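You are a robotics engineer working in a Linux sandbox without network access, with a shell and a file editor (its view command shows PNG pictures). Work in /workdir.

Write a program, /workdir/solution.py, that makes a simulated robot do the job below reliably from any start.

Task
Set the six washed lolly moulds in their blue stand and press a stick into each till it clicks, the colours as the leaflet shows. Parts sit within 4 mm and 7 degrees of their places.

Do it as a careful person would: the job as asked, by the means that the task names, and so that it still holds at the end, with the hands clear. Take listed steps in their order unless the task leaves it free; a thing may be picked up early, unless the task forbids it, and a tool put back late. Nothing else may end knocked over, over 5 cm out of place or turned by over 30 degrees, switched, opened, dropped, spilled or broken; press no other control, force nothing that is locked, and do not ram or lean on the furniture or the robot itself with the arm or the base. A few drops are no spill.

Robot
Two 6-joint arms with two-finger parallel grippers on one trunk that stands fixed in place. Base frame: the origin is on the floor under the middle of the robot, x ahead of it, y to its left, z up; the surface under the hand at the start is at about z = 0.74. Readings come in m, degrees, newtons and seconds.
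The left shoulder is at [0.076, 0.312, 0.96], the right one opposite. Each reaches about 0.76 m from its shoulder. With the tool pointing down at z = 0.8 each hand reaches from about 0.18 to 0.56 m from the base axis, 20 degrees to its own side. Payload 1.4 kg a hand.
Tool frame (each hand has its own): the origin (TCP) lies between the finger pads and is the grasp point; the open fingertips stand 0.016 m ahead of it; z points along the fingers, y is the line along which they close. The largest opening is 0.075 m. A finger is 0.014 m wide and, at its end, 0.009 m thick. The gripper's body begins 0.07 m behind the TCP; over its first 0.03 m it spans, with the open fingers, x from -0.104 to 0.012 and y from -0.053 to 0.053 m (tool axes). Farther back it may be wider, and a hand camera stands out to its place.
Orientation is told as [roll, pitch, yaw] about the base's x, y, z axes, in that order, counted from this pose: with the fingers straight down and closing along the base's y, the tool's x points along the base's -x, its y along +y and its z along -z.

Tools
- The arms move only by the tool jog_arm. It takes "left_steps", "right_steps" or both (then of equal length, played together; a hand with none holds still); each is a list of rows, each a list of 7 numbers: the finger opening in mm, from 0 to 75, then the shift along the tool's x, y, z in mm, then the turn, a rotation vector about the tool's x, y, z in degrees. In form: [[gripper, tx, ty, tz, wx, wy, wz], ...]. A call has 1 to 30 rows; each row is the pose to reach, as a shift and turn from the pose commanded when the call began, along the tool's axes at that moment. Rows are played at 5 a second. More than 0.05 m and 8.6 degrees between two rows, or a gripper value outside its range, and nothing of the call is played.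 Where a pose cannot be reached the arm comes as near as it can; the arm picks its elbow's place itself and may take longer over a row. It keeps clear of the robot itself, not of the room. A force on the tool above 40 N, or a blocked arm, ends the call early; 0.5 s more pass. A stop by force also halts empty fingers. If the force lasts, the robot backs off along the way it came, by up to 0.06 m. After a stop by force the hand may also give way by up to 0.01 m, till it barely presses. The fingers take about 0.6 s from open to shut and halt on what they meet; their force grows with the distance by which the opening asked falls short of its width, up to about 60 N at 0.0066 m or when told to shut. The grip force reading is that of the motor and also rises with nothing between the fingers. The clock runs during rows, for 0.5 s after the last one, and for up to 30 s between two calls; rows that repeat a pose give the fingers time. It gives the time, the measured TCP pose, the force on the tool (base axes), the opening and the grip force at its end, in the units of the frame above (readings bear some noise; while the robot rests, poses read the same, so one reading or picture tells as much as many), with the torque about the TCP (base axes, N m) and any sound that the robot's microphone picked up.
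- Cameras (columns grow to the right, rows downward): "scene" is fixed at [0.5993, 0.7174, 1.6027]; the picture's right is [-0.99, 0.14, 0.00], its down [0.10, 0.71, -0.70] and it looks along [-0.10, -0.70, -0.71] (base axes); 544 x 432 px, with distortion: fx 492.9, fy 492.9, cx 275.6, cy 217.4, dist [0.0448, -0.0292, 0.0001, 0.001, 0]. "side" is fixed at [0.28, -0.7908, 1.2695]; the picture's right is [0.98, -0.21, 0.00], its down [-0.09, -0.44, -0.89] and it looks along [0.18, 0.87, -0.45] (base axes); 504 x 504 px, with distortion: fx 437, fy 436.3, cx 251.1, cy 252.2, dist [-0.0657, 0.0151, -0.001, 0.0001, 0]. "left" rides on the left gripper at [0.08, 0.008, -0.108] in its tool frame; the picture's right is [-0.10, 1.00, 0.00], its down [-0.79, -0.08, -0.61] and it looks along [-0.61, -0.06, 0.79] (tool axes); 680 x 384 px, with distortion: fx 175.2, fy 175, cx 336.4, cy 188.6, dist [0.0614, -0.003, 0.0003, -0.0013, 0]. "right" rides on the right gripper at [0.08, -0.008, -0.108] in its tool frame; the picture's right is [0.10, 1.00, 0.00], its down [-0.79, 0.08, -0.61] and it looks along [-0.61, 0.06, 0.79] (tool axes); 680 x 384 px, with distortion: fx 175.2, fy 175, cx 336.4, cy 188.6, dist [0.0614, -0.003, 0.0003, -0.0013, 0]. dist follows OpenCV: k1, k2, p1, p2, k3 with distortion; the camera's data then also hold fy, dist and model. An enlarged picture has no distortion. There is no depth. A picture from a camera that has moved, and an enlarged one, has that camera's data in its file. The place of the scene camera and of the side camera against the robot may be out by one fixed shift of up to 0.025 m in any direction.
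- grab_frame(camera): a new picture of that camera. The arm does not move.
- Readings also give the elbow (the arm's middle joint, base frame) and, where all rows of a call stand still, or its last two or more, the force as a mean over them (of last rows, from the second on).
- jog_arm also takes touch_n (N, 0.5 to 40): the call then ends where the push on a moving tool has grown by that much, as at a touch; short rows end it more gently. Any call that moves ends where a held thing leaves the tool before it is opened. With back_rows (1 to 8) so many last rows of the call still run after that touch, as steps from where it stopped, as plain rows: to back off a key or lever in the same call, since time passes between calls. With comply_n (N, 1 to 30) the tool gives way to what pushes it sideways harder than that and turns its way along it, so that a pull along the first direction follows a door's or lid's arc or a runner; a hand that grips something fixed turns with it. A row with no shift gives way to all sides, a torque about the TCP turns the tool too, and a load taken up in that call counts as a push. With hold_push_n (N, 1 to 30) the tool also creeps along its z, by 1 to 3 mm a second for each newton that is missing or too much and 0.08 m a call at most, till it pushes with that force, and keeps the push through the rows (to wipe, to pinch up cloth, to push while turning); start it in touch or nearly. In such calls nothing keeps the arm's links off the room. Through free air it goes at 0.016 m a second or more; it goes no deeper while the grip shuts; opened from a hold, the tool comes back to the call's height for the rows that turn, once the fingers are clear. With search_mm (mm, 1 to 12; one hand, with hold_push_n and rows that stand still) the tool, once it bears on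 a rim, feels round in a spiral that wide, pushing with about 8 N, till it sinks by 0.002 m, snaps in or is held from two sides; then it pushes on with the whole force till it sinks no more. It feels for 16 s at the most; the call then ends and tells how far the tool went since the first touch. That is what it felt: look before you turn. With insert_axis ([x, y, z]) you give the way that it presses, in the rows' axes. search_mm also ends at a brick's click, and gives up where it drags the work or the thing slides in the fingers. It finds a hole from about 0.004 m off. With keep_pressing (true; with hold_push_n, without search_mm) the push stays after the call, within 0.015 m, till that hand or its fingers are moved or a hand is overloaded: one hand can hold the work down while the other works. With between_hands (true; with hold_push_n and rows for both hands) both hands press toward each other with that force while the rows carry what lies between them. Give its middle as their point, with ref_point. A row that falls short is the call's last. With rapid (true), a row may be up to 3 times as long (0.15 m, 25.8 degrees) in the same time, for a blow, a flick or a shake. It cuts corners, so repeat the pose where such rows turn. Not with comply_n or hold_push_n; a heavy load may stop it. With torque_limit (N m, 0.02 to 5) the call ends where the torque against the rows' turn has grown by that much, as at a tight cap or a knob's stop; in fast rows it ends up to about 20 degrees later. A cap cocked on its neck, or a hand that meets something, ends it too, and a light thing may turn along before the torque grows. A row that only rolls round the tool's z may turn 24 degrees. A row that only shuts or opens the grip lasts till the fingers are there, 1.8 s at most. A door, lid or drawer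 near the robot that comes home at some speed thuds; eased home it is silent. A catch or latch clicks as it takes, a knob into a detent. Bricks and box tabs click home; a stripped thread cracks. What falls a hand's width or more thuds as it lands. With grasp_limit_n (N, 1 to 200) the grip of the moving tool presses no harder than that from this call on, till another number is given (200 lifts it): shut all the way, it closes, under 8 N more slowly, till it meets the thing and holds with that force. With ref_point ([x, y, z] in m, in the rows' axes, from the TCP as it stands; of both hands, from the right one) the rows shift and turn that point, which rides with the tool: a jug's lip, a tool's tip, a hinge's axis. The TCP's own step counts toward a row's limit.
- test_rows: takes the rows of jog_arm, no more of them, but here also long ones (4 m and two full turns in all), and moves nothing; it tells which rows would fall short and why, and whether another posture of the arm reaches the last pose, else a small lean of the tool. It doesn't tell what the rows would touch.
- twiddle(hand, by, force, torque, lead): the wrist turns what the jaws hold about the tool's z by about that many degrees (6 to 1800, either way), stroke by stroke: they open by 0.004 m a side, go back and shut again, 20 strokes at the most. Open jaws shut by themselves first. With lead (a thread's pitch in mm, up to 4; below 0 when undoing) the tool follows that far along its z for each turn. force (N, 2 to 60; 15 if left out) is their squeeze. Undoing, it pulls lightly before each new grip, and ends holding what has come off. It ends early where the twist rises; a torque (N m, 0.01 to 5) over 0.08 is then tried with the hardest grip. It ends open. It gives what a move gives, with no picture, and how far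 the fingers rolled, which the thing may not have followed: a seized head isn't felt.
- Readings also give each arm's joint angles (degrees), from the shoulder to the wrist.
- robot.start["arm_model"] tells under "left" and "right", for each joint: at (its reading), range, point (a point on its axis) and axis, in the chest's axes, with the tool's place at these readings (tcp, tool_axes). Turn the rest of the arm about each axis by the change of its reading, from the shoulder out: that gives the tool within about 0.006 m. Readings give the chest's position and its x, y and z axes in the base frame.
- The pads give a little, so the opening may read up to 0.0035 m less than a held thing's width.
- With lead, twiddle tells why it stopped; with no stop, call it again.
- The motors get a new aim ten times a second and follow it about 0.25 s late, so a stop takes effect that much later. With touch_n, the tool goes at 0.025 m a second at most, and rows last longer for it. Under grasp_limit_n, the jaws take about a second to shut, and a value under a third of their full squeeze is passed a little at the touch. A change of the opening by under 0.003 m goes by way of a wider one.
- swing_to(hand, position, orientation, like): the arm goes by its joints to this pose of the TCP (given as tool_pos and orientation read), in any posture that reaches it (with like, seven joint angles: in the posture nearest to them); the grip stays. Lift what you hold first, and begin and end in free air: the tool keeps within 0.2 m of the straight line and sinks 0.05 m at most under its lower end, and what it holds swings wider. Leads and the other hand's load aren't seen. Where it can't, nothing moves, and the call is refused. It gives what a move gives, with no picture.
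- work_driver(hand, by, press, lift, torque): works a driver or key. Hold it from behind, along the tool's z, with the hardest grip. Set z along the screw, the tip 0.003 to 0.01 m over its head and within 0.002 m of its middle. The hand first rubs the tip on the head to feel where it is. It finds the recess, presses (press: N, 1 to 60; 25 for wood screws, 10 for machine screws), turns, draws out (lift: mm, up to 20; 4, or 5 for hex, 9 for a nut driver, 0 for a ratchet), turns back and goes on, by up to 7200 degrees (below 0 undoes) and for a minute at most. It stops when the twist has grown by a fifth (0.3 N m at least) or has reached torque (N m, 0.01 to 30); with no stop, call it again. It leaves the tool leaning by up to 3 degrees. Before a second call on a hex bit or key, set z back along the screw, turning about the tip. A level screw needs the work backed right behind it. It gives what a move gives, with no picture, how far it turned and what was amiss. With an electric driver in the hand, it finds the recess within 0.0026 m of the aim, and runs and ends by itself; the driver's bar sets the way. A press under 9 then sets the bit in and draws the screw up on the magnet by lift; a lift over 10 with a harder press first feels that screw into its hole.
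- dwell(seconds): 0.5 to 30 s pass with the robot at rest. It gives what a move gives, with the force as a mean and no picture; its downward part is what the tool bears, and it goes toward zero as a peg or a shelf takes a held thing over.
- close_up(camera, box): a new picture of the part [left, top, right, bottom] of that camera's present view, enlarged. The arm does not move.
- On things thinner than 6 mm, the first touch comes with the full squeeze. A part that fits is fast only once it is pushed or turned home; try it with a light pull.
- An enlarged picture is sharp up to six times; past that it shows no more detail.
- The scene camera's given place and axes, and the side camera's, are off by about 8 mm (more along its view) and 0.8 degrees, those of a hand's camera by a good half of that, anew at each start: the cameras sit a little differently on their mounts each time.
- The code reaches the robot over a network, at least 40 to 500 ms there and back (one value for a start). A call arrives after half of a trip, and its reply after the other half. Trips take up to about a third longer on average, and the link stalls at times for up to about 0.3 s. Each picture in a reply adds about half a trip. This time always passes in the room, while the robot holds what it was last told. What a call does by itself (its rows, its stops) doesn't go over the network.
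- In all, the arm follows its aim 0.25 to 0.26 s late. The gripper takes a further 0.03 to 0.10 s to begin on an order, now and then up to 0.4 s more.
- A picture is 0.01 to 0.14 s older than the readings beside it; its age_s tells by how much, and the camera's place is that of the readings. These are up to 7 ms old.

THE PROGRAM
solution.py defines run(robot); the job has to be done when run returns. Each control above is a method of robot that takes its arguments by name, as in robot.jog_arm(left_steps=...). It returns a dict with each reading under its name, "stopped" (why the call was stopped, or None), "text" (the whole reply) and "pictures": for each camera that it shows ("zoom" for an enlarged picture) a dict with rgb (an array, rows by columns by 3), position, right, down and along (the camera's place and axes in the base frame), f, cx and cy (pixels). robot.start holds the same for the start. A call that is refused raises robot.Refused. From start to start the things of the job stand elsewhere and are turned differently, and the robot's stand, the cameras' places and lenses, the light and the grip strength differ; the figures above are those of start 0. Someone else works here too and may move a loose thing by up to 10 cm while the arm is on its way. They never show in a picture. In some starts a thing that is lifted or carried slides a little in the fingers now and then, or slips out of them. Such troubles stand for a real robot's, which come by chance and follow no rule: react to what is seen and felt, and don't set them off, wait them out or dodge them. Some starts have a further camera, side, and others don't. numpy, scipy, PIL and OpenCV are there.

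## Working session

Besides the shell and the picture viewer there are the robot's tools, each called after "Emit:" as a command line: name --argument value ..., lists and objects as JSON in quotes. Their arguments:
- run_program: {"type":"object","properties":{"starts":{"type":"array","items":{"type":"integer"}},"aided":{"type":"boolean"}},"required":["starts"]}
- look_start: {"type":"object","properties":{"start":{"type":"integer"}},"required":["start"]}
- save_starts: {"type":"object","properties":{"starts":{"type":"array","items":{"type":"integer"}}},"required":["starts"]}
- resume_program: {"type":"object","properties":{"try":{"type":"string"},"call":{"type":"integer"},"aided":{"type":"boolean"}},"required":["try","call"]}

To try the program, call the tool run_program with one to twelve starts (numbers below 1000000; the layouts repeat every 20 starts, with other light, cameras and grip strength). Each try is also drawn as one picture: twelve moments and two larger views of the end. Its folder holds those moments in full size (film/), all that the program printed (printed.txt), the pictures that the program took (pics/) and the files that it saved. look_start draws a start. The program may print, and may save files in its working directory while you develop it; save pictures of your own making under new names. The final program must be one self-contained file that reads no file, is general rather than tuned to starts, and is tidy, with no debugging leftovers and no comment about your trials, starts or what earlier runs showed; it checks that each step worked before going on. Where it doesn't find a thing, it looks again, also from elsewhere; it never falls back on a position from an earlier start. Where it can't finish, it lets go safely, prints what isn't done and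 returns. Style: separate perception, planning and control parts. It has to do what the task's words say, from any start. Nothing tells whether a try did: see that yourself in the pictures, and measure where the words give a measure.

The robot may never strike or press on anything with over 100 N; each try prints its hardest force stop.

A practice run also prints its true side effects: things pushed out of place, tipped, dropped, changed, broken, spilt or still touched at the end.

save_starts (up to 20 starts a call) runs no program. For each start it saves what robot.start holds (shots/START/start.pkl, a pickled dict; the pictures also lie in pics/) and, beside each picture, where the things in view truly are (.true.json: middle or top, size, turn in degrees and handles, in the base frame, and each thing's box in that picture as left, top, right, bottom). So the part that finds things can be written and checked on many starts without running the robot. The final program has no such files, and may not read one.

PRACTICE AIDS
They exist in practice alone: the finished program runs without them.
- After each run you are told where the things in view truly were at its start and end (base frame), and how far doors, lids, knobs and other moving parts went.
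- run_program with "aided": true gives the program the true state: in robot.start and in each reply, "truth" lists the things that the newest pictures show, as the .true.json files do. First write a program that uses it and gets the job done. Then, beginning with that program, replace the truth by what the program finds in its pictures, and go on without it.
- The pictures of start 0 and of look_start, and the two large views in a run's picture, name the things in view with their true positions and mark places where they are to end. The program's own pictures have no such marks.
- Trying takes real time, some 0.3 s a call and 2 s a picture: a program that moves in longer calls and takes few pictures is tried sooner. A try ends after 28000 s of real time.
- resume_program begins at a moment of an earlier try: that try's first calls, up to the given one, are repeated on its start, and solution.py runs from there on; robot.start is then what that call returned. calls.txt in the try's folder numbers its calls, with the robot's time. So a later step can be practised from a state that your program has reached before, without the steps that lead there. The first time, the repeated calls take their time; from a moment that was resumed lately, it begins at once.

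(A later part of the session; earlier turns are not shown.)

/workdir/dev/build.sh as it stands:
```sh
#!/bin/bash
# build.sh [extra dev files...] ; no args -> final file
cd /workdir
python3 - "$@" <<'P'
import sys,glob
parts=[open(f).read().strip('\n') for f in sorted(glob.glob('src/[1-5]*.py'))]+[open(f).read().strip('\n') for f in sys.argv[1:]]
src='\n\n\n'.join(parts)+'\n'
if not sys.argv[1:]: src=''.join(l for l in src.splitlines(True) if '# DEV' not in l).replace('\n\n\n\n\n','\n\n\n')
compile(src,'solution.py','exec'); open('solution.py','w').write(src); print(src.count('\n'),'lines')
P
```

```bash
cd /workdir; dev/build.sh; cp solution.py solution_026.py; rm -rf src_026; cp -r src src_026; grep -nE "_tb|dg\(|\.force|DEV|open\(|truth" solution.py; awk 'length>120' solution.py; python3 -m pyflakes solution.py 2>&1 | head; cat src/1_geometry.py
```

```text
1921 lines
python3.13: No module named pyflakes
"""Set six lolly moulds in their stand and press a stick into each, coloured as the leaflet shows.

Both arms are calibrated against the stand through their hand cameras. Every part is located
by fitting its outline in a hand picture just before it is gripped and before it is put in.
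A mould that lies on its side is picked by one hand and passed to the other, which holds it upright.

Lengths are in metres. A pose is a 4x4 matrix in the base frame. A part's own z axis points up
when the part is in its place, and its origin is the face on which it then rests.
"""
from dataclasses import dataclass
from functools import lru_cache
from itertools import combinations, product

import cv2
import numpy as np
from scipy.optimize import linear_sum_assignment
from scipy.spatial import ConvexHull
from scipy.spatial.transform import Rotation

# ======================================================================================
# Geometry
# ======================================================================================

MM = 1e-3
DEG = np.pi / 180
UP = np.array([0.0, 0.0, 1.0])
TOOL_DOWN = np.diag([-1.0, 1.0, -1.0])


def unit(v):
    v = np.asarray(v, float)
    return v / np.maximum(np.linalg.norm(v, axis=-1, keepdims=True), 1e-12)


def turn(rotvec):
    return Rotation.from_rotvec(rotvec).as_matrix()


def pose(rot=np.eye(3), pos=(0.0, 0.0, 0.0)):
    out = np.eye(4)
    out[:3, :3], out[:3, 3] = rot, pos
    return out


def inverse(T):
    return np.linalg.inv(T)


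def place(T, points):
    """The points, given in the frame of T (one pose or a stack), in the frame around it."""
    moved = np.asarray(points, float) @ np.swapaxes(T[..., :3, :3], -1, -2)
    return moved + (T[..., None, :3, 3] if T.ndim > 2 else T[:3, 3])


def shifted(T, offset):
    out = T.copy()
    out[..., :3, 3] += offset
    return out


def twisted(T, step):
    """T shifted by step[:3] and turned about its own origin by step[3:], in base axes."""
    return pose(turn(step[3:]) @ T[:3, :3], T[:3, 3] + step[:3])


def gap(A, B):
    """The shift and turn that twisted() needs to take A to B; works on stacks as well."""
    rot = B[..., :3, :3] @ np.swapaxes(A[..., :3, :3], -1, -2)
    return np.concatenate([B[..., :3, 3] - A[..., :3, 3], Rotation.from_matrix(rot).as_rotvec()], -1)


def angle(a, b):
    return np.arccos(np.clip(unit(a) @ unit(b), -1, 1))


def within(A, B, distance, tilt):
    """Whether two poses agree in their origins and their z axes."""
    return np.linalg.norm(A[:3, 3] - B[:3, 3]) < distance and angle(A[:3, 2], B[:3, 2]) < tilt


def swung(azimuth, tilt):
    """A rotation that leans the down direction by tilt (degrees) toward the azimuth."""
    return turn(azimuth * DEG * UP) @ turn([0, -tilt * DEG, 0])


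def aim(azimuth, tilt):
    """The tool's axes when it leans by tilt from straight down toward the azimuth."""
    return swung(azimuth, tilt) @ TOOL_DOWN


def aligned(T, axis):
    """T turned the shortest way so that its z lies along the axis."""
    return twisted(T, np.r_[0, 0, 0, unit(np.cross(T[:3, 2], axis)) * angle(T[:3, 2], axis)])


def squared(T):
    """The same axis as T, with its x in the upright plane through that axis."""
    axis = T[:3, 2]
    return pose(swung(np.arctan2(-axis[1], -axis[0]) / DEG, angle(axis, UP) / DEG), T[:3, 3])


def footprint(T):
    """T as seen from above: level, and at height zero."""
    return pose(swung(np.arctan2(T[1, 0], T[0, 0]) / DEG, 0), T[:3, 3] * (1, 1, 0))


def grid(*axes):
    return np.array(list(product(*axes)), float)


def steps(limit, step):
    return np.arange(-round(limit / step), round(limit / step) + 1) * step


def segment(a, b, spacing):
    """Evenly spread points between a and b, without the ends."""
    count = max(1, round(np.linalg.norm(b - a) / spacing))
    return a + ((np.arange(count) + 0.5) / count)[:, None] * (b - a)


def circle(radius, height, spacing):
    """Points of a circle round the z axis, and their radial directions."""
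    around = np.linspace(0, 2 * np.pi, max(12, round(2 * np.pi * radius / spacing)), endpoint=False)
    radial = np.c_[np.cos(around), np.sin(around), 0 * around]
    return radius * radial + height * UP, radial


def edge_normals(eye, points, tangents, outward):
    """Normals of the planes through the eye and the edges, on their outward side."""
    normals = unit(np.cross(tangents, points - eye))
    return normals * np.sign(np.sum(normals * outward, -1, keepdims=True))


class Lathe:
    """A solid of revolution about z, from a profile of (height, radius) in millimetres."""

    def __init__(self, profile):
        self.profile = np.array(profile, float) * MM
        self.low, self.high = self.profile[0, 0], self.profile[-1, 0]
        self.cones = [(a, b) for a, b in zip(self.profile, self.profile[1:]) if b[0] > a[0]]
        self.border = np.vstack([(self.low, 0), self.profile, (self.high, 0)])
        widest = self.profile[:, 1].max()
        self.corners = np.vstack([circle(1.04 * widest, s, 1)[0] for s in (self.low, self.high)])
        levels = np.arange(self.low, self.high, 8 * MM)
        rings = list(self.profile) + [(s, self.radius(s)) for s in levels]
        self.skin = np.vstack([circle(r, s, 9 * MM)[0] for s, r in rings])

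    def above(self, height):
        """The piece of this solid over a height."""
        return Lathe(self.profile[self.profile[:, 0] >= height][1:] / MM)

    def radius(self, height):
        return np.interp(height, *self.profile.T)

    def distance(self, points):
        flat = np.stack([points[..., 2], np.hypot(points[..., 0], points[..., 1])], -1)
        nearest = np.inf
        for a, b in zip(self.border, self.border[1:]):
            along = np.clip((flat - a) @ (b - a) / ((b - a) @ (b - a)), 0, 1)
            nearest = np.minimum(nearest, np.linalg.norm(flat - a - along[..., None] * (b - a), axis=-1))
        inside = (flat[..., 0] > self.low) & (flat[..., 0] < self.high) & (flat[..., 1] < self.radius(flat[..., 0]))
        return np.where(inside, -nearest, nearest)

    def blocks(self, eye, points, far=1.0, margin=0.0):
        """Whether each ray from the eye meets the solid within far times the way to its point."""
        ray = points - eye
        rise = np.where(np.abs(ray[:, 2]) < 1e-9, 1e-9, ray[:, 2])
        hit = np.zeros(len(points), bool)
        for (s0, r0), (s1, r1) in self.cones:
            slope = (r1 - r0) / (s1 - s0)
            ends = (s0 - margin - eye[2]) / rise, (s1 + margin - eye[2]) / rise
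            first, last = np.maximum(np.minimum(*ends), 0), np.minimum(np.maximum(*ends), far)
            radius, growth = r0 + margin + slope * (eye[2] - s0), slope * ray[:, 2]
            a = ray[:, 0] ** 2 + ray[:, 1] ** 2 - growth ** 2
            b = ray[:, :2] @ eye[:2] - radius * growth
            c = eye[:2] @ eye[:2] - radius ** 2
            t = np.array([first, last, np.clip(-b / np.maximum(a, 1e-12), first, last)])
            hit |= (last > first) & ((a * t * t + 2 * b * t + c).min(0) < 0)
        return hit

    def outline(self, eye, spacing):
        """Points of the silhouette as seen from the eye, with their edge normals."""
        points, tangents, outward = [], [], []
        bearing, away = np.arctan2(eye[1], eye[0]), max(np.hypot(eye[0], eye[1]), 1e-6)
        for ((s0, r0), (s1, r1)), side in product(self.cones, (1, -1)):
            slope = (r1 - r0) / (s1 - s0)
            around = bearing + side * np.arccos(np.clip((r0 + slope * (eye[2] - s0)) / away, -1, 1))
            radial = np.array([np.cos(around), np.sin(around), 0])
            line = segment(r0 * radial + s0 * UP, r1 * radial + s1 * UP, spacing)
            points.append(line)
            tangents.append(np.tile(slope * radial + UP, (len(line), 1)))
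            outward.append(np.tile(radial, (len(line), 1)))
        for before, corner, after in zip(self.border, self.border[1:], self.border[2:]):
            bulge = unit(corner - before) + unit(corner - after)
            ring, radial = circle(corner[1], corner[0], spacing)
            points.append(ring)
            tangents.append(np.cross(UP, radial))
            outward.append(bulge[0] * UP + bulge[1] * radial)
        points, tangents, outward = map(np.vstack, (points, tangents, outward))
        free = ~self.blocks(eye, points, 10.0, -0.02 * MM)
        return points[free], edge_normals(eye, points[free], tangents[free], outward[free])


class Hull:
    """The convex solid round some corner points."""

    def __init__(self, corners, spacing=15 * MM):
        hull = ConvexHull(corners)
        self.corners = hull.points[hull.vertices]
        self.planes = np.unique(hull.equations.round(6), axis=0)
        skin = [self.corners]
        for triangle in hull.points[hull.simplices]:
            n = int(np.linalg.norm(triangle - np.roll(triangle, 1, 0), axis=1).max() / spacing * 1.5) + 1
            skin.append(np.array([(i, j, n - i - j) for i in range(n + 1) for j in range(n + 1 - i)]) @ triangle / n)
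        skin = np.vstack(skin)
        spread = np.unique(np.round(skin / spacing), axis=0, return_index=True)[1]
        self.skin = np.vstack([self.corners, skin[spread]])

    def distance(self, points):
        return (points @ self.planes[:, :3].T + self.planes[:, 3]).max(-1)

    def blocks(self, eye, points, far=1.0, margin=0.0):
        """Whether each ray from the eye meets the solid within far times the way to its point."""
        rate = (points - eye) @ self.planes[:, :3].T
        rate = np.where(np.abs(rate) < 1e-9, 1e-9, rate)
        t = (margin - self.planes[:, 3] - self.planes[:, :3] @ eye) / rate
        return np.where(rate < 0, t, 0).max(1, initial=0) < np.where(rate > 0, t, far).min(1, initial=far)


# The stand is a box whose top has two rows of three holes. Its origin is the middle of the top.
STAND_TOP = MM * np.array([(74, 108, 0), (-74, 108, 0), (-74, -108, 0), (74, -108, 0)])
STAND_HEIGHT = 66 * MM
STAND = Hull(np.vstack([STAND_TOP, STAND_TOP - STAND_HEIGHT * UP]))
HOLES = MM * grid((36, -36), (67, 0, -67), (0,))
HOLE_RADIUS = 17.3 * MM


class StandOutline:
    """The rims of the stand's top and of its open holes; with walls, the rest of its silhouette too."""

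    def __init__(self, open_holes=HOLES, walls=False):
        self.open_holes, self.walls = open_holes, walls

    def outline(self, eye, spacing):
        points, tangents, outward = [], [], []
        drop = STAND_HEIGHT * UP
        for a, b in zip(STAND_TOP, np.roll(STAND_TOP, 1, 0)):
            out = unit(a + b)
            walls = [(a, a - drop, np.sign(a)), (a - drop, b - drop, out - UP)] if self.walls else []
            for start, end, side in [(a, b, out)] + walls:
                line = segment(start, end, 1.5 * spacing)
                line = line[(line[:, 2] == 0) | ~STAND.blocks(eye, line, 10.0, -0.1 * MM)]
                points.append(line)
                tangents.append(np.tile(end - start, (len(line), 1)))
                outward.append(np.tile(side, (len(line), 1)))
        ring, radial = circle(HOLE_RADIUS, 0, spacing)
        for hole in self.open_holes:
            points.append(hole + ring)
            tangents.append(np.cross(UP, radial))
            outward.append(-radial)
        points, tangents, outward = map(np.vstack, (points, tangents, outward))
        return points, edge_normals(eye, points, tangents, outward)


class FingerOutline:
    """The edges of both fingers that the hand's own camera sees against the room, in the tool frame."""

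    EDGE = MM * np.array([(-49.6, 2.2, -32.9), (-7, -0.3, 12.8), (6.3, 0, 15.9), (6.9, 2.6, 15.6),
                          (6.8, 7.6, -11.5), (6.6, 24.4, -51.6)])
    OUTWARD = np.array([(0, -1, 0), (0, -1, 0), (1, 0, 1), (0, 1, 0), (0, 1, 0)], float)
    DENSITY = (0.4, 1, 4, 1, 0.5)

    def __init__(self, width):
        self.width = width

    def outline(self, eye, spacing):
        points, tangents, outward = [], [], []
        for side in (1, -1):
            mirror = np.array([1, side, 1])
            edge = (self.EDGE + (0, self.width / 2, 0)) * mirror
            for a, b, out, density in zip(edge, edge[1:], self.OUTWARD * mirror, self.DENSITY):
                line = segment(a, b, spacing / density)
                points.append(line)
                tangents.append(np.tile(b - a, (len(line), 1)))
                outward.append(np.tile(out, (len(line), 1)))
        points, tangents, outward = map(np.vstack, (points, tangents, outward))
        return points, edge_normals(eye, points, tangents, outward)


FINGER = MM * np.array([(7, 0, 16), (-7, 0, 14), (7, 4, 16), (-7, 4, 14), (7, 9, 0), (7, 26, -52), (7, 26, -70),
                        (7, 0, -70), (-84, 0, -70), (-84, 14, -70)])
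PALM = [Hull(MM * grid((-104, 12), (-53, 53), (-70, -100))),
        Hull(np.vstack([circle(38 * MM, z * MM, 30 * MM)[0] - (44 * MM, 0, 0) for z in (-100, -150)]), 25 * MM),
        Hull(np.vstack([circle(70 * MM, z * MM, 50 * MM)[0] - (44 * MM, 0, 0) for z in (-150, -270)]), 35 * MM),
        Hull(MM * np.vstack([grid((68, 98), (-22, 22), (-96, -126)), grid((-10,), (-8, 8), (-120, -140))]))]


@lru_cache(None)
def fingers(opening_mm):
    finger = FINGER + (0, opening_mm * MM / 2, 0)
    return [Hull(finger, 7 * MM), Hull(finger * (1, -1, 1), 7 * MM)]


def hand_bodies(opening, tool=np.eye(4)):
    """Fingers, palm, wrist and camera of a hand at this pose."""
    return [Body(shape, tool) for shape in fingers(round(opening / MM)) + PALM]


@dataclass(frozen=True, eq=False)
class Kind:
    """A sort of part: its shape, the heights at which it is gripped, and the tilts at which it may rest."""
    name: str
    shape: Lathe
    head: float
    shanks: tuple
    rest_tilts: tuple


MOULD = Kind("mould", Lathe([(-56, 11), (-54, 13.15), (0, 16.3), (0, 21.5), (3, 21.5), (3, 16.5), (29, 18)]),
             head=21 * MM, shanks=(-24 * MM, -45 * MM), rest_tilts=(0, 86, 180))
STICK = Kind("stick", Lathe([(-56, 1.5), (-53, 2.75), (-6, 2.75), (-6, 12.4), (-3, 14), (0, 14), (0, 22), (0.5, 22.45),
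                             (2.5, 22.45), (2.5, 6.75), (33.2, 6.75), (35.2, 7.65), (38.7, 7.65), (40, 6.8)]),
             head=21 * MM, shanks=(-30 * MM, -45 * MM), rest_tilts=(0, 70, 112))
TOPS = {kind: kind.shape.above(0) for kind in (MOULD, STICK)}
RIM_HEIGHT = MOULD.shape.high
SURFACE_HEIGHT = 0.745

# The board bears each lying mould in a cradle and between two pegs; in that mould's frame, with x up.
CRADLE = [Hull(MM * grid((-21.5, 0), (-19, 19), (-53, -41)), 7 * MM), Hull(MM * grid((-21.5, -16), (-18, 18), (-4, 7)))]


@dataclass(eq=False)
class Body:
    shape: object
    pose: np.ndarray


@dataclass(eq=False)
class Part:
    """A mould or a stick. It may stand in a rack or in one of the stand's holes; done means home for good."""
    kind: Kind
    colour: str
    pose: np.ndarray
    hole: int = None
    racked: bool = False
    done: bool = False
    setbacks: int = 0

    @property
    def shape(self):
        return self.kind.shape

    @property
    def seen_shape(self):
        """The shape without the foot, where a rack or a hole hides that."""
        return TOPS[self.kind] if self.racked or self.hole is not None else self.shape

    @property
    def name(self):
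        return f"{self.colour} {self.kind.name}"


def cloud(bodies):
    return np.vstack([np.empty((0, 3))] + [place(body.pose, body.shape.skin) for body in bodies])


class Chain:
    """One arm's kinematics: as its motors read it and, once calibrated, as it truly stands.

    The calibration holds six joint offsets, six joint sags, the shift and tilt of the arm's foot,
    and a turn of the tool.
    """

    PRIOR = np.r_[np.zeros(6), 0, 0.012, 0.022, 0.105, 0.03, 0, np.zeros(9)]
    SPREAD = np.r_[DEG * np.array([4, 0.6, 0.6, 2.5, 2.5, 2.5]), 1e-4, 0.01, 0.02, 0.03, 0.015, 1e-4,
                   [30 * MM] * 3, [0.5 * DEG] * 6]
    LIMIT_MARGIN = DEG * np.array([(3, 3), (3, 3), (24, 3), (3, 3), (6, 6), (4, 4)])

    def __init__(self, start, side):
        model = start["arm_model"][side]
        chest = pose(np.array(start["chest axes"]).T, start["chest position"])
        self.used = [i for i, axis in enumerate(model["axis"]) if np.linalg.norm(axis) > 0.5]
        self.home = DEG * np.array(model["at"])[self.used]
        self.limits = DEG * np.array(model["range"])[self.used]
        self.points = place(chest, np.array(model["point"])[self.used])
        self.axes = unit(np.array(model["axis"])[self.used] @ chest[:3, :3].T)
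        self.twists = np.zeros((6, 4, 4))
        self.twists[:, :3, :3] = np.cross(np.eye(3), self.axes[:, None])
        self.twists[:, :3, 3] = np.cross(self.points, self.axes)
        self.tool = chest @ pose(Rotation.from_matrix(np.array(model["tool_axes"]).T).as_matrix(), model["tcp"])
        self.unlearn()

    def unlearn(self):
        self.calibration, self.sightings = self.PRIOR.copy(), []

    def read(self, q):
        """The tool's poses by the motors, with a point and the axis of each joint, for a stack of angles."""
        turned = (q - self.home)[..., None, None]
        links = np.eye(4) + np.sin(turned) * self.twists + (1 - np.cos(turned)) * (self.twists @ self.twists)
        for j in range(1, 6):
            links[:, j] = links[:, j - 1] @ links[:, j]
        points = np.einsum("njab,jb->nja", links[..., :3, :3], self.points) + links[..., :3, 3]
        return links[:, 5] @ self.tool, points, np.einsum("njab,jb->nja", links[..., :3, :3], self.axes)

    def true(self, q, calibration=None):
        """As read(), but where the tool truly is."""
        c = self.calibration if calibration is None else calibration
        tool, points, axes = self.read(q)
        weight = place(tool, [(-44 * MM, 0, -130 * MM)])
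        levers = np.sum(np.cross(weight - points, -UP) * axes, -1)
        tool, points, axes = self.read(q + c[:6] + c[6:12] * levers)
        tilt = turn(c[15:18])
        foot = pose(tilt, self.points[0] - tilt @ self.points[0] + c[12:15])
        return foot @ tool @ pose(turn(c[18:21])), points, axes

    def joints_at(self, reading, q):
        """The joint angles near q that give exactly this read pose."""
        return self._descend(self.read, reading[None], q[None], self.limits + (-0.1, 0.1), 4)[0][0]

    def solve(self, goals, spare=1.0):
        """Joint angles for a stack of true poses, and which are in reach with some of the margin to spare."""
        wrist = place(goals, [(-44 * MM, 0, -200 * MM)])[:, 0] - self.points[0]
        at_home = place(self.tool, (-44 * MM, 0, -200 * MM)) - self.points[0]
        swing = np.arctan2(wrist[:, 1], wrist[:, 0]) - np.arctan2(at_home[1], at_home[0])
        q = np.tile(DEG * np.array([0, 25, 95, 25, 90, 0]), (len(goals), 1))
        q[:, 0] = self.home[0] + swing * np.sign(self.axes[0, 2])
        return self._descend(self.true, goals, q, self.limits + spare * self.LIMIT_MARGIN * (1, -1), 30)

    @staticmethod
    def _descend(forward, goals, q, limits, rounds):
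        q, weights = q.copy(), np.array([1, 1, 1, 0.2, 0.2, 0.2])
        left, misses = np.arange(len(q)), np.full(len(q), np.inf)
        for _ in range(rounds):
            tool, points, axes = forward(q[left])
            error = gap(tool, goals[left]) * weights
            J = np.concatenate([np.cross(axes, tool[:, None, :3, 3] - points), axes], -1) * weights
            step = np.linalg.solve(J @ np.swapaxes(J, 1, 2) + 2e-5 * np.eye(6), J @ error[..., None])[..., 0]
            step /= np.maximum(1, np.abs(step).max(1, keepdims=True) / 0.4)
            q[left] = np.clip(q[left] + step, *limits.T)
            before, misses[left] = misses[left], np.linalg.norm(error, axis=1)
            left = left[(misses[left] > 0.1 * MM) & (misses[left] < 0.97 * before)]
            if not len(left):
                break
        return q, misses < 0.3 * MM

    def ease(self, q):
        """From 0 to 1, how far each posture of a stack keeps from the joints' limits."""
        slack = np.minimum(q - self.limits[:, 0] - self.LIMIT_MARGIN[:, 0],
                           self.limits[:, 1] - self.LIMIT_MARGIN[:, 1] - q)
        return np.clip(slack.min(-1) / (15 * DEG), 0, 1)

    def bearing(self, point):
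        """The azimuth of a point, in degrees, from the arm's foot."""
        return np.arctan2(point[..., 1] - self.points[0, 1], point[..., 0] - self.points[0, 0]) / DEG

    def learn(self, q, tool, covariance):
        """Refit the calibration, given that the tool was seen at this true pose with these angles."""
        play = np.diag(np.r_[[0.5 * MM] * 3, [0.13 * DEG] * 3] ** 2)
        self.sightings.append((q, tool, np.linalg.inv(np.linalg.cholesky(covariance + play))))
        qs, tools, whiten = map(np.array, zip(*self.sightings))

        def misfit(c):
            return (whiten @ gap(tools, self.true(qs, c)[0])[..., None])[..., 0]

        for _ in range(4):
            c = self.calibration
            r = misfit(c)
            trust = np.repeat(1 / np.sqrt(1 + np.sum(r ** 2, 1) / 30), 6)
            J = np.array([(misfit(c + 1e-2 * d) - r).ravel() / 1e-2 for d in np.diag(self.SPREAD)]).T
            A = np.vstack([J * trust[:, None], np.eye(len(c))])
            b = np.r_[r.ravel() * trust, (c - self.PRIOR) / self.SPREAD]
            self.calibration = c - self.SPREAD * np.linalg.lstsq(A, b, rcond=None)[0]
```

Emit:
run_program --starts '[164,165,166,167,168,169,170,171,172,173,174,175]'

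```text
start 164: the program ran to its end; ended at 744 s after 421 calls; force stops 0; side effects: none; picture: runs/026_start164/film.png
truly, at the start (base frame, m): lolly mould middle [0.583, 0.325, 0.771], turned -90.0 degrees; lolly mould middle [0.583, 0.25, 0.771], turned -90.0 degrees; lolly mould middle [0.583, 0.175, 0.771], turned -90.0 degrees; lolly mould middle [0.413, 0.325, 0.771], turned -90.0 degrees; lolly mould middle [0.413, 0.25, 0.771], turned -90.0 degrees; lolly mould middle [0.413, 0.175, 0.771], turned -90.0 degrees; lolly stick middle [0.405, -0.31, 0.802], turned -90.0 degrees; lolly stick middle [0.405, -0.21, 0.802], turned -90.0 degrees; lolly stick middle [0.485, -0.31, 0.802], turned -90.0 degrees; lolly stick middle [0.565, -0.21, 0.802], turned -90.0 degrees; lolly stick middle [0.565, -0.31, 0.802], turned -90.0 degrees; lolly stick middle [0.485, -0.21, 0.802], turned -90.0 degrees
truly, at the end (base frame, m): lolly mould middle [0.449, 0.057, 0.803], turned 153.0 degrees; lolly mould middle [0.45, -0.076, 0.803], turned 143.0 degrees; lolly mould middle [0.523, -0.009, 0.803], turned 135.0 degrees; lolly mould middle [0.449, -0.009, 0.803], turned 124.0 degrees; lolly mould middle [0.52, 0.056, 0.803], turned 155.0 degrees; lolly mould middle [0.523, -0.076, 0.803], turned 108.0 degrees; lolly stick middle [0.52, 0.056, 0.838], turned -67.0 degrees; lolly stick middle [0.523, -0.009, 0.838], turned -101.0 degrees; lolly stick middle [0.523, -0.076, 0.838], turned -102.0 degrees; lolly stick middle [0.449, 0.057, 0.838], turned -60.0 degrees; lolly stick middle [0.449, -0.009, 0.838], turned -74.0 degrees; lolly stick middle [0.45, -0.076, 0.838], turned -42.0 degrees
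back left mould: the left arm was stopped: stopped in row 10 (left hand): the held thing left the tool; the commanded pose is now the measured one
back left mould: the fingers did not close on the white mould
All six moulds stand with their sticks clicked in.

start 165: the program ran to its end; ended at 743 s after 397 calls; force stops 0; side effects: none; picture: runs/026_start165/film.png
truly, at the start (base frame, m): lolly mould middle [0.583, 0.325, 0.771], turned -90.0 degrees; lolly mould middle [0.583, 0.25, 0.771], turned -90.0 degrees; lolly mould middle [0.583, 0.175, 0.771], turned -90.0 degrees; lolly mould middle [0.413, 0.325, 0.771], turned -90.0 degrees; lolly mould middle [0.413, 0.25, 0.771], turned -90.0 degrees; lolly mould middle [0.413, 0.175, 0.771], turned -90.0 degrees; lolly stick middle [0.405, -0.31, 0.802], turned -90.0 degrees; lolly stick middle [0.405, -0.21, 0.802], turned -90.0 degrees; lolly stick middle [0.485, -0.31, 0.802], turned -90.0 degrees; lolly stick middle [0.565, -0.21, 0.802], turned -90.0 degrees; lolly stick middle [0.565, -0.31, 0.802], turned -90.0 degrees; lolly stick middle [0.485, -0.21, 0.802], turned -90.0 degrees; mould stand middle [0.485, -0.01, 0.783], turned -90.0 degrees; wooden draining board middle [0.505, -0.01, 0.771], turned -90.0 degrees
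truly, at the end (base frame, m): lolly mould middle [0.448, 0.055, 0.803], turned 142.0 degrees; lolly mould middle [0.45, -0.078, 0.803], turned 130.0 degrees; lolly mould middle [0.523, -0.01, 0.803], turned 139.0 degrees; lolly mould middle [0.449, -0.009, 0.803], turned 122.0 degrees; lolly mould middle [0.522, 0.056, 0.803], turned -143.0 degrees; lolly mould middle [0.521, -0.079, 0.803], turned 133.0 degrees; lolly stick middle [0.522, 0.056, 0.838], turned -74.0 degrees; lolly stick middle [0.523, -0.01, 0.838], turned -92.0 degrees; lolly stick middle [0.521, -0.079, 0.838], turned -73.0 degrees; lolly stick middle [0.448, 0.055, 0.838], turned -64.0 degrees; lolly stick middle [0.449, -0.009, 0.838], turned -72.0 degrees; lolly stick middle [0.45, -0.078, 0.838], turned -50.0 degrees
All six moulds stand with their sticks clicked in.

start 166: the program ran to its end; ended at 718 s after 401 calls; force stops 0; side effects: none; picture: runs/026_start166/film.png
truly, at the start (base frame, m): lolly mould middle [0.583, 0.325, 0.771], turned -90.0 degrees; lolly mould middle [0.583, 0.25, 0.771], turned -90.0 degrees; lolly mould middle [0.583, 0.175, 0.771], turned -90.0 degrees; lolly mould middle [0.413, 0.325, 0.771], turned -90.0 degrees; lolly mould middle [0.413, 0.25, 0.771], turned -90.0 degrees; lolly mould middle [0.413, 0.175, 0.771], turned -90.0 degrees; lolly stick middle [0.405, -0.31, 0.802], turned -90.0 degrees; lolly stick middle [0.405, -0.21, 0.802], turned -90.0 degrees; lolly stick middle [0.485, -0.31, 0.802], turned -90.0 degrees; lolly stick middle [0.565, -0.21, 0.802], turned -90.0 degrees; lolly stick middle [0.565, -0.31, 0.802], turned -90.0 degrees; lolly stick middle [0.485, -0.21, 0.802], turned -90.0 degrees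; mould stand middle [0.485, -0.01, 0.783], turned -90.0 degrees; wooden draining board middle [0.505, -0.01, 0.771], turned -90.0 degrees
truly, at the end (base frame, m): lolly mould middle [0.449, 0.056, 0.803], turned 157.0 degrees; lolly mould middle [0.45, -0.076, 0.803], turned 107.0 degrees; lolly mould middle [0.522, -0.01, 0.803], turned 132.0 degrees; lolly mould middle [0.451, -0.01, 0.803], turned 163.0 degrees; lolly mould middle [0.522, 0.055, 0.803], turned -137.0 degrees; lolly mould middle [0.52, -0.077, 0.803], turned -143.0 degrees; lolly stick middle [0.522, 0.055, 0.838], turned -37.0 degrees; lolly stick middle [0.522, -0.01, 0.838], turned -104.0 degrees; lolly stick middle [0.52, -0.077, 0.838], turned -76.0 degrees; lolly stick middle [0.449, 0.056, 0.838], turned -52.0 degrees; lolly stick middle [0.451, -0.01, 0.838], turned -68.0 degrees; lolly stick middle [0.45, -0.076, 0.838], turned -47.0 degrees
All six moulds stand with their sticks clicked in.

start 167: the program ran to its end; ended at 817 s after 420 calls; force stops 0; side effects: none; picture: runs/026_start167/film.png
truly, at the start (base frame, m): lolly mould middle [0.583, 0.325, 0.771], turned -90.0 degrees; lolly mould middle [0.583, 0.25, 0.771], turned -90.0 degrees; lolly mould middle [0.583, 0.175, 0.771], turned -90.0 degrees; lolly mould middle [0.413, 0.325, 0.771], turned -90.0 degrees; lolly mould middle [0.413, 0.25, 0.771], turned -90.0 degrees; lolly mould middle [0.413, 0.175, 0.771], turned -90.0 degrees; lolly stick middle [0.405, -0.31, 0.802], turned -90.0 degrees; lolly stick middle [0.405, -0.21, 0.802], turned -90.0 degrees; lolly stick middle [0.485, -0.31, 0.802], turned -90.0 degrees; lolly stick middle [0.565, -0.21, 0.802], turned -90.0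 degrees; lolly stick middle [0.565, -0.31, 0.802], turned -90.0 degrees; lolly stick middle [0.485, -0.21, 0.802], turned -90.0 degrees
truly, at the end (base frame, m): lolly mould middle [0.45, 0.058, 0.803], turned 160.0 degrees; lolly mould middle [0.451, -0.076, 0.803], turned -126.0 degrees; lolly mould middle [0.523, -0.009, 0.803], turned 154.0 degrees; lolly mould middle [0.45, -0.011, 0.803], turned 127.0 degrees; lolly mould middle [0.523, 0.057, 0.803], turned 135.0 degrees; lolly mould middle [0.522, -0.077, 0.803], turned -147.0 degrees; lolly stick middle [0.523, 0.057, 0.838], turned -39.0 degrees; lolly stick middle [0.523, -0.009, 0.838], turned -51.0 degrees; lolly stick middle [0.522, -0.077, 0.838], turned -64.0 degrees; lolly stick middle [0.45, 0.058, 0.838], turned -64.0 degrees; lolly stick middle [0.45, -0.011, 0.838], turned -57.0 degrees; lolly stick middle [0.451, -0.076, 0.838], turned -76.0 degrees
All six moulds stand with their sticks clicked in.

start 168: the program ran to its end; ended at 797 s after 405 calls; force stops 0; side effects: none; picture: runs/026_start168/film.png
truly, at the start (base frame, m): lolly mould middle [0.583, 0.325, 0.771], turned -90.0 degrees; lolly mould middle [0.583, 0.25, 0.771], turned -90.0 degrees; lolly mould middle [0.583, 0.175, 0.771], turned -90.0 degrees; lolly mould middle [0.413, 0.325, 0.771], turned -90.0 degrees; lolly mould middle [0.413, 0.25, 0.771], turned -90.0 degrees; lolly mould middle [0.413, 0.175, 0.771], turned -90.0 degrees; lolly stick middle [0.405, -0.31, 0.802], turned -90.0 degrees; lolly stick middle [0.405, -0.21, 0.802], turned -90.0 degrees; lolly stick middle [0.485, -0.31, 0.802], turned -90.0 degrees; lolly stick middle [0.565, -0.21, 0.802], turned -90.0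 degrees; lolly stick middle [0.565, -0.31, 0.802], turned -90.0 degrees; lolly stick middle [0.485, -0.21, 0.802], turned -90.0 degrees
truly, at the end (base frame, m): lolly mould middle [0.45, 0.056, 0.803], turned 145.0 degrees; lolly mould middle [0.45, -0.075, 0.803], turned 127.0 degrees; lolly mould middle [0.522, -0.008, 0.803], turned 127.0 degrees; lolly mould middle [0.448, -0.009, 0.803], turned 150.0 degrees; lolly mould middle [0.521, 0.059, 0.803], turned -132.0 degrees; lolly mould middle [0.522, -0.078, 0.803], turned 135.0 degrees; lolly stick middle [0.521, 0.059, 0.838], turned -22.0 degrees; lolly stick middle [0.522, -0.008, 0.838], turned -84.0 degrees; lolly stick middle [0.522, -0.078, 0.838], turned -50.0 degrees; lolly stick middle [0.45, 0.056, 0.838], turned -59.0 degrees; lolly stick middle [0.448, -0.009, 0.838], turned -73.0 degrees; lolly stick middle [0.45, -0.075, 0.838], turned -71.0 degrees
All six moulds stand with their sticks clicked in.

start 169: the program ran to its end; ended at 704 s after 424 calls; force stops 0; side effects: none; picture: runs/026_start169/film.png
truly, at the start (base frame, m): lolly mould middle [0.583, 0.325, 0.771], turned -90.0 degrees; lolly mould middle [0.583, 0.25, 0.771], turned -90.0 degrees; lolly mould middle [0.583, 0.175, 0.771], turned -90.0 degrees; lolly mould middle [0.413, 0.325, 0.771], turned -90.0 degrees; lolly mould middle [0.413, 0.25, 0.771], turned -90.0 degrees; lolly mould middle [0.413, 0.175, 0.771], turned -90.0 degrees; lolly stick middle [0.405, -0.31, 0.802], turned -90.0 degrees; lolly stick middle [0.405, -0.21, 0.802], turned -90.0 degrees; lolly stick middle [0.485, -0.31, 0.802], turned -90.0 degrees; lolly stick middle [0.565, -0.21, 0.802], turned -90.0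 degrees; lolly stick middle [0.565, -0.31, 0.802], turned -90.0 degrees; lolly stick middle [0.485, -0.21, 0.802], turned -90.0 degrees
truly, at the end (base frame, m): lolly mould middle [0.449, 0.056, 0.803], turned 165.0 degrees; lolly mould middle [0.448, -0.077, 0.803], turned 128.0 degrees; lolly mould middle [0.519, -0.009, 0.803], turned 155.0 degrees; lolly mould middle [0.448, -0.01, 0.803], turned 125.0 degrees; lolly mould middle [0.52, 0.057, 0.803], turned 141.0 degrees; lolly mould middle [0.52, -0.079, 0.803], turned 135.0 degrees; lolly stick middle [0.52, 0.057, 0.838], turned -63.0 degrees; lolly stick middle [0.519, -0.009, 0.838], turned -92.0 degrees; lolly stick middle [0.52, -0.079, 0.838], turned -78.0 degrees; lolly stick middle [0.449, 0.056, 0.838], turned -50.0 degrees; lolly stick middle [0.448, -0.01, 0.838], turned -68.0 degrees; lolly stick middle [0.448, -0.077, 0.838], turned -46.0 degrees
All six moulds stand with their sticks clicked in.

start 170: the program ran to its end; ended at 776 s after 397 calls; force stops 0; side effects: none; picture: runs/026_start170/film.png
truly, at the start (base frame, m): lolly mould middle [0.583, 0.325, 0.771], turned -90.0 degrees; lolly mould middle [0.583, 0.25, 0.771], turned -90.0 degrees; lolly mould middle [0.583, 0.175, 0.771], turned -90.0 degrees; lolly mould middle [0.413, 0.325, 0.771], turned -90.0 degrees; lolly mould middle [0.413, 0.25, 0.771], turned -90.0 degrees; lolly mould middle [0.413, 0.175, 0.771], turned -90.0 degrees; lolly stick middle [0.405, -0.31, 0.802], turned -90.0 degrees; lolly stick middle [0.405, -0.21, 0.802], turned -90.0 degrees; lolly stick middle [0.485, -0.31, 0.802], turned -90.0 degrees; lolly stick middle [0.565, -0.21, 0.802], turned -90.0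 degrees; lolly stick middle [0.565, -0.31, 0.802], turned -90.0 degrees; lolly stick middle [0.485, -0.21, 0.802], turned -90.0 degrees
truly, at the end (base frame, m): lolly mould middle [0.448, 0.055, 0.803], turned 128.0 degrees; lolly mould middle [0.45, -0.077, 0.803], turned 129.0 degrees; lolly mould middle [0.522, -0.012, 0.803], turned 135.0 degrees; lolly mould middle [0.45, -0.012, 0.803], turned 127.0 degrees; lolly mould middle [0.522, 0.056, 0.803], turned 140.0 degrees; lolly mould middle [0.52, -0.079, 0.803], turned 135.0 degrees; lolly stick middle [0.522, 0.056, 0.838], turned -63.0 degrees; lolly stick middle [0.522, -0.012, 0.838], turned -61.0 degrees; lolly stick middle [0.52, -0.079, 0.838], turned -74.0 degrees; lolly stick middle [0.448, 0.055, 0.838], turned -65.0 degrees; lolly stick middle [0.45, -0.012, 0.838], turned -67.0 degrees; lolly stick middle [0.45, -0.077, 0.838], turned -43.0 degrees
All six moulds stand with their sticks clicked in.

start 171: the program ran to its end; ended at 850 s after 426 calls; force stops 0; side effects: none; picture: runs/026_start171/film.png
truly, at the start (base frame, m): lolly mould middle [0.583, 0.325, 0.771], turned -90.0 degrees; lolly mould middle [0.583, 0.25, 0.771], turned -90.0 degrees; lolly mould middle [0.583, 0.175, 0.771], turned -90.0 degrees; lolly mould middle [0.413, 0.325, 0.771], turned -90.0 degrees; lolly mould middle [0.413, 0.25, 0.771], turned -90.0 degrees; lolly mould middle [0.413, 0.175, 0.771], turned -90.0 degrees; lolly stick middle [0.405, -0.31, 0.802], turned -90.0 degrees; lolly stick middle [0.405, -0.21, 0.802], turned -90.0 degrees; lolly stick middle [0.485, -0.31, 0.802], turned -90.0 degrees; lolly stick middle [0.565, -0.21, 0.802], turned -90.0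 degrees; lolly stick middle [0.565, -0.31, 0.802], turned -90.0 degrees; lolly stick middle [0.485, -0.21, 0.802], turned -90.0 degrees
truly, at the end (base frame, m): lolly mould middle [0.449, 0.057, 0.803], turned 144.0 degrees; lolly mould middle [0.448, -0.076, 0.803], turned 123.0 degrees; lolly mould middle [0.521, -0.009, 0.803], turned 124.0 degrees; lolly mould middle [0.448, -0.009, 0.803], turned 122.0 degrees; lolly mould middle [0.523, 0.059, 0.803], turned 134.0 degrees; lolly mould middle [0.519, -0.076, 0.803], turned 134.0 degrees; lolly stick middle [0.523, 0.059, 0.838], turned -60.0 degrees; lolly stick middle [0.521, -0.009, 0.838], turned -99.0 degrees; lolly stick middle [0.519, -0.076, 0.838], turned -79.0 degrees; lolly stick middle [0.449, 0.057, 0.838], turned -58.0 degrees; lolly stick middle [0.448, -0.009, 0.838], turned -72.0 degrees; lolly stick middle [0.448, -0.076, 0.838], turned -45.0 degrees
All six moulds stand with their sticks clicked in.

start 172: the program ran to its end; ended at 865 s after 425 calls; force stops 0; side effects: none; picture: runs/026_start172/film.png
truly, at the start (base frame, m): lolly mould middle [0.583, 0.325, 0.771], turned -90.0 degrees; lolly mould middle [0.583, 0.25, 0.771], turned -90.0 degrees; lolly mould middle [0.583, 0.175, 0.771], turned -90.0 degrees; lolly mould middle [0.413, 0.325, 0.771], turned -90.0 degrees; lolly mould middle [0.413, 0.25, 0.771], turned -90.0 degrees; lolly mould middle [0.413, 0.175, 0.771], turned -90.0 degrees; lolly stick middle [0.405, -0.31, 0.802], turned -90.0 degrees; lolly stick middle [0.405, -0.21, 0.802], turned -90.0 degrees; lolly stick middle [0.485, -0.31, 0.802], turned -90.0 degrees; lolly stick middle [0.565, -0.21, 0.802], turned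 -90.0 degrees; lolly stick middle [0.565, -0.31, 0.802], turned -90.0 degrees; lolly stick middle [0.485, -0.21, 0.802], turned -90.0 degrees; mould stand middle [0.485, -0.01, 0.783], turned -90.0 degrees; wooden draining board middle [0.505, -0.01, 0.771], turned -90.0 degrees
truly, at the end (base frame, m): lolly mould middle [0.451, 0.057, 0.803], turned 144.0 degrees; lolly mould middle [0.449, -0.077, 0.803], turned -154.0 degrees; lolly mould middle [0.523, -0.01, 0.803], turned 135.0 degrees; lolly mould middle [0.45, -0.011, 0.803], turned 124.0 degrees; lolly mould middle [0.523, 0.055, 0.803], turned 136.0 degrees; lolly mould middle [0.523, -0.078, 0.803], turned 162.0 degrees; lolly stick middle [0.523, 0.055, 0.838], turned -71.0 degrees; lolly stick middle [0.523, -0.01, 0.838], turned -97.0 degrees; lolly stick middle [0.523, -0.078, 0.838], turned -78.0 degrees; lolly stick middle [0.451, 0.057, 0.838], turned -105.0 degrees; lolly stick middle [0.45, -0.011, 0.838], turned -75.0 degrees; lolly stick middle [0.449, -0.077, 0.838], turned -47.0 degrees
All six moulds stand with their sticks clicked in.

start 173: the program ran to its end; ended at 755 s after 425 calls; force stops 0; side effects: none; picture: runs/026_start173/film.png
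truly, at the start (base frame, m): lolly mould middle [0.583, 0.325, 0.771], turned -90.0 degrees; lolly mould middle [0.583, 0.25, 0.771], turned -90.0 degrees; lolly mould middle [0.583, 0.175, 0.771], turned -90.0 degrees; lolly mould middle [0.413, 0.325, 0.771], turned -90.0 degrees; lolly mould middle [0.413, 0.25, 0.771], turned -90.0 degrees; lolly mould middle [0.413, 0.175, 0.771], turned -90.0 degrees; lolly stick middle [0.405, -0.31, 0.802], turned -90.0 degrees; lolly stick middle [0.405, -0.21, 0.802], turned -90.0 degrees; lolly stick middle [0.485, -0.31, 0.802], turned -90.0 degrees; lolly stick middle [0.565, -0.21, 0.802], turned -90.0 degrees; lolly stick middle [0.565, -0.31, 0.802], turned -90.0 degrees; lolly stick middle [0.485, -0.21, 0.802], turned -90.0 degrees
truly, at the end (base frame, m): lolly mould middle [0.449, 0.056, 0.803], turned 151.0 degrees; lolly mould middle [0.45, -0.078, 0.803], turned 135.0 degrees; lolly mould middle [0.522, -0.01, 0.803], turned 129.0 degrees; lolly mould middle [0.45, -0.011, 0.803], turned 127.0 degrees; lolly mould middle [0.522, 0.057, 0.803], turned 142.0 degrees; lolly mould middle [0.522, -0.078, 0.803], turned -142.0 degrees; lolly stick middle [0.522, 0.057, 0.838], turned -36.0 degrees; lolly stick middle [0.522, -0.01, 0.838], turned -105.0 degrees; lolly stick middle [0.522, -0.078, 0.838], turned -42.0 degrees; lolly stick middle [0.449, 0.056, 0.838], turned -75.0 degrees; lolly stick middle [0.45, -0.011, 0.838], turned -76.0 degrees; lolly stick middle [0.45, -0.078, 0.838], turned -45.0 degrees
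All six moulds stand with their sticks clicked in.

start 174: the program ran to its end; ended at 675 s after 394 calls; force stops 0; side effects: none; picture: runs/026_start174/film.png
truly, at the start (base frame, m): lolly mould middle [0.583, 0.325, 0.771], turned -90.0 degrees; lolly mould middle [0.583, 0.25, 0.771], turned -90.0 degrees; lolly mould middle [0.583, 0.175, 0.771], turned -90.0 degrees; lolly mould middle [0.413, 0.325, 0.771], turned -90.0 degrees; lolly mould middle [0.413, 0.25, 0.771], turned -90.0 degrees; lolly mould middle [0.413, 0.175, 0.771], turned -90.0 degrees; lolly stick middle [0.405, -0.31, 0.802], turned -90.0 degrees; lolly stick middle [0.405, -0.21, 0.802], turned -90.0 degrees; lolly stick middle [0.485, -0.31, 0.802], turned -90.0 degrees; lolly stick middle [0.565, -0.21, 0.802], turned -90.0 degrees; lolly stick middle [0.565, -0.31, 0.802], turned -90.0 degrees; lolly stick middle [0.485, -0.21, 0.802], turned -90.0 degrees; mould stand middle [0.485, -0.01, 0.783], turned -90.0 degrees; wooden draining board middle [0.505, -0.01, 0.771], turned -90.0 degrees
truly, at the end (base frame, m): lolly mould middle [0.448, 0.057, 0.803], turned 149.0 degrees; lolly mould middle [0.449, -0.078, 0.803], turned 131.0 degrees; lolly mould middle [0.521, -0.011, 0.803], turned -156.0 degrees; lolly mould middle [0.45, -0.009, 0.803], turned 144.0 degrees; lolly mould middle [0.52, 0.055, 0.803], turned -136.0 degrees; lolly mould middle [0.52, -0.079, 0.803], turned 133.0 degrees; lolly stick middle [0.52, 0.055, 0.838], turned -67.0 degrees; lolly stick middle [0.521, -0.011, 0.838], turned -100.0 degrees; lolly stick middle [0.52, -0.079, 0.838], turned -107.0 degrees; lolly stick middle [0.448, 0.057, 0.838], turned -55.0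 degrees; lolly stick middle [0.45, -0.009, 0.838], turned -78.0 degrees; lolly stick middle [0.449, -0.078, 0.838], turned -49.0 degrees
All six moulds stand with their sticks clicked in.

start 175: the program ran to its end; ended at 758 s after 409 calls; force stops 0; side effects: none; picture: runs/026_start175/film.png
truly, at the start (base frame, m): lolly mould middle [0.583, 0.325, 0.771], turned -90.0 degrees; lolly mould middle [0.583, 0.25, 0.771], turned -90.0 degrees; lolly mould middle [0.583, 0.175, 0.771], turned -90.0 degrees; lolly mould middle [0.413, 0.325, 0.771], turned -90.0 degrees; lolly mould middle [0.413, 0.25, 0.771], turned -90.0 degrees; lolly mould middle [0.413, 0.175, 0.771], turned -90.0 degrees; lolly stick middle [0.405, -0.31, 0.802], turned -90.0 degrees; lolly stick middle [0.405, -0.21, 0.802], turned -90.0 degrees; lolly stick middle [0.485, -0.31, 0.802], turned -90.0 degrees; lolly stick middle [0.565, -0.21, 0.802], turned -90.0 degrees; lolly stick middle [0.565, -0.31, 0.802], turned -90.0 degrees; lolly stick middle [0.485, -0.21, 0.802], turned -90.0 degrees
truly, at the end (base frame, m): lolly mould middle [0.448, 0.058, 0.803], turned 135.0 degrees; lolly mould middle [0.45, -0.075, 0.803], turned 118.0 degrees; lolly mould middle [0.523, -0.008, 0.803], turned 135.0 degrees; lolly mould middle [0.45, -0.01, 0.803], turned 128.0 degrees; lolly mould middle [0.521, 0.057, 0.803], turned -147.0 degrees; lolly mould middle [0.52, -0.076, 0.803], turned -149.0 degrees; lolly stick middle [0.521, 0.057, 0.838], turned -32.0 degrees; lolly stick middle [0.523, -0.008, 0.838], turned -56.0 degrees; lolly stick middle [0.52, -0.076, 0.838], turned -82.0 degrees; lolly stick middle [0.448, 0.058, 0.838], turned -55.0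 degrees; lolly stick middle [0.45, -0.01, 0.838], turned -66.0 degrees; lolly stick middle [0.45, -0.075, 0.838], turned -45.0 degrees
All six moulds stand with their sticks clicked in.
```

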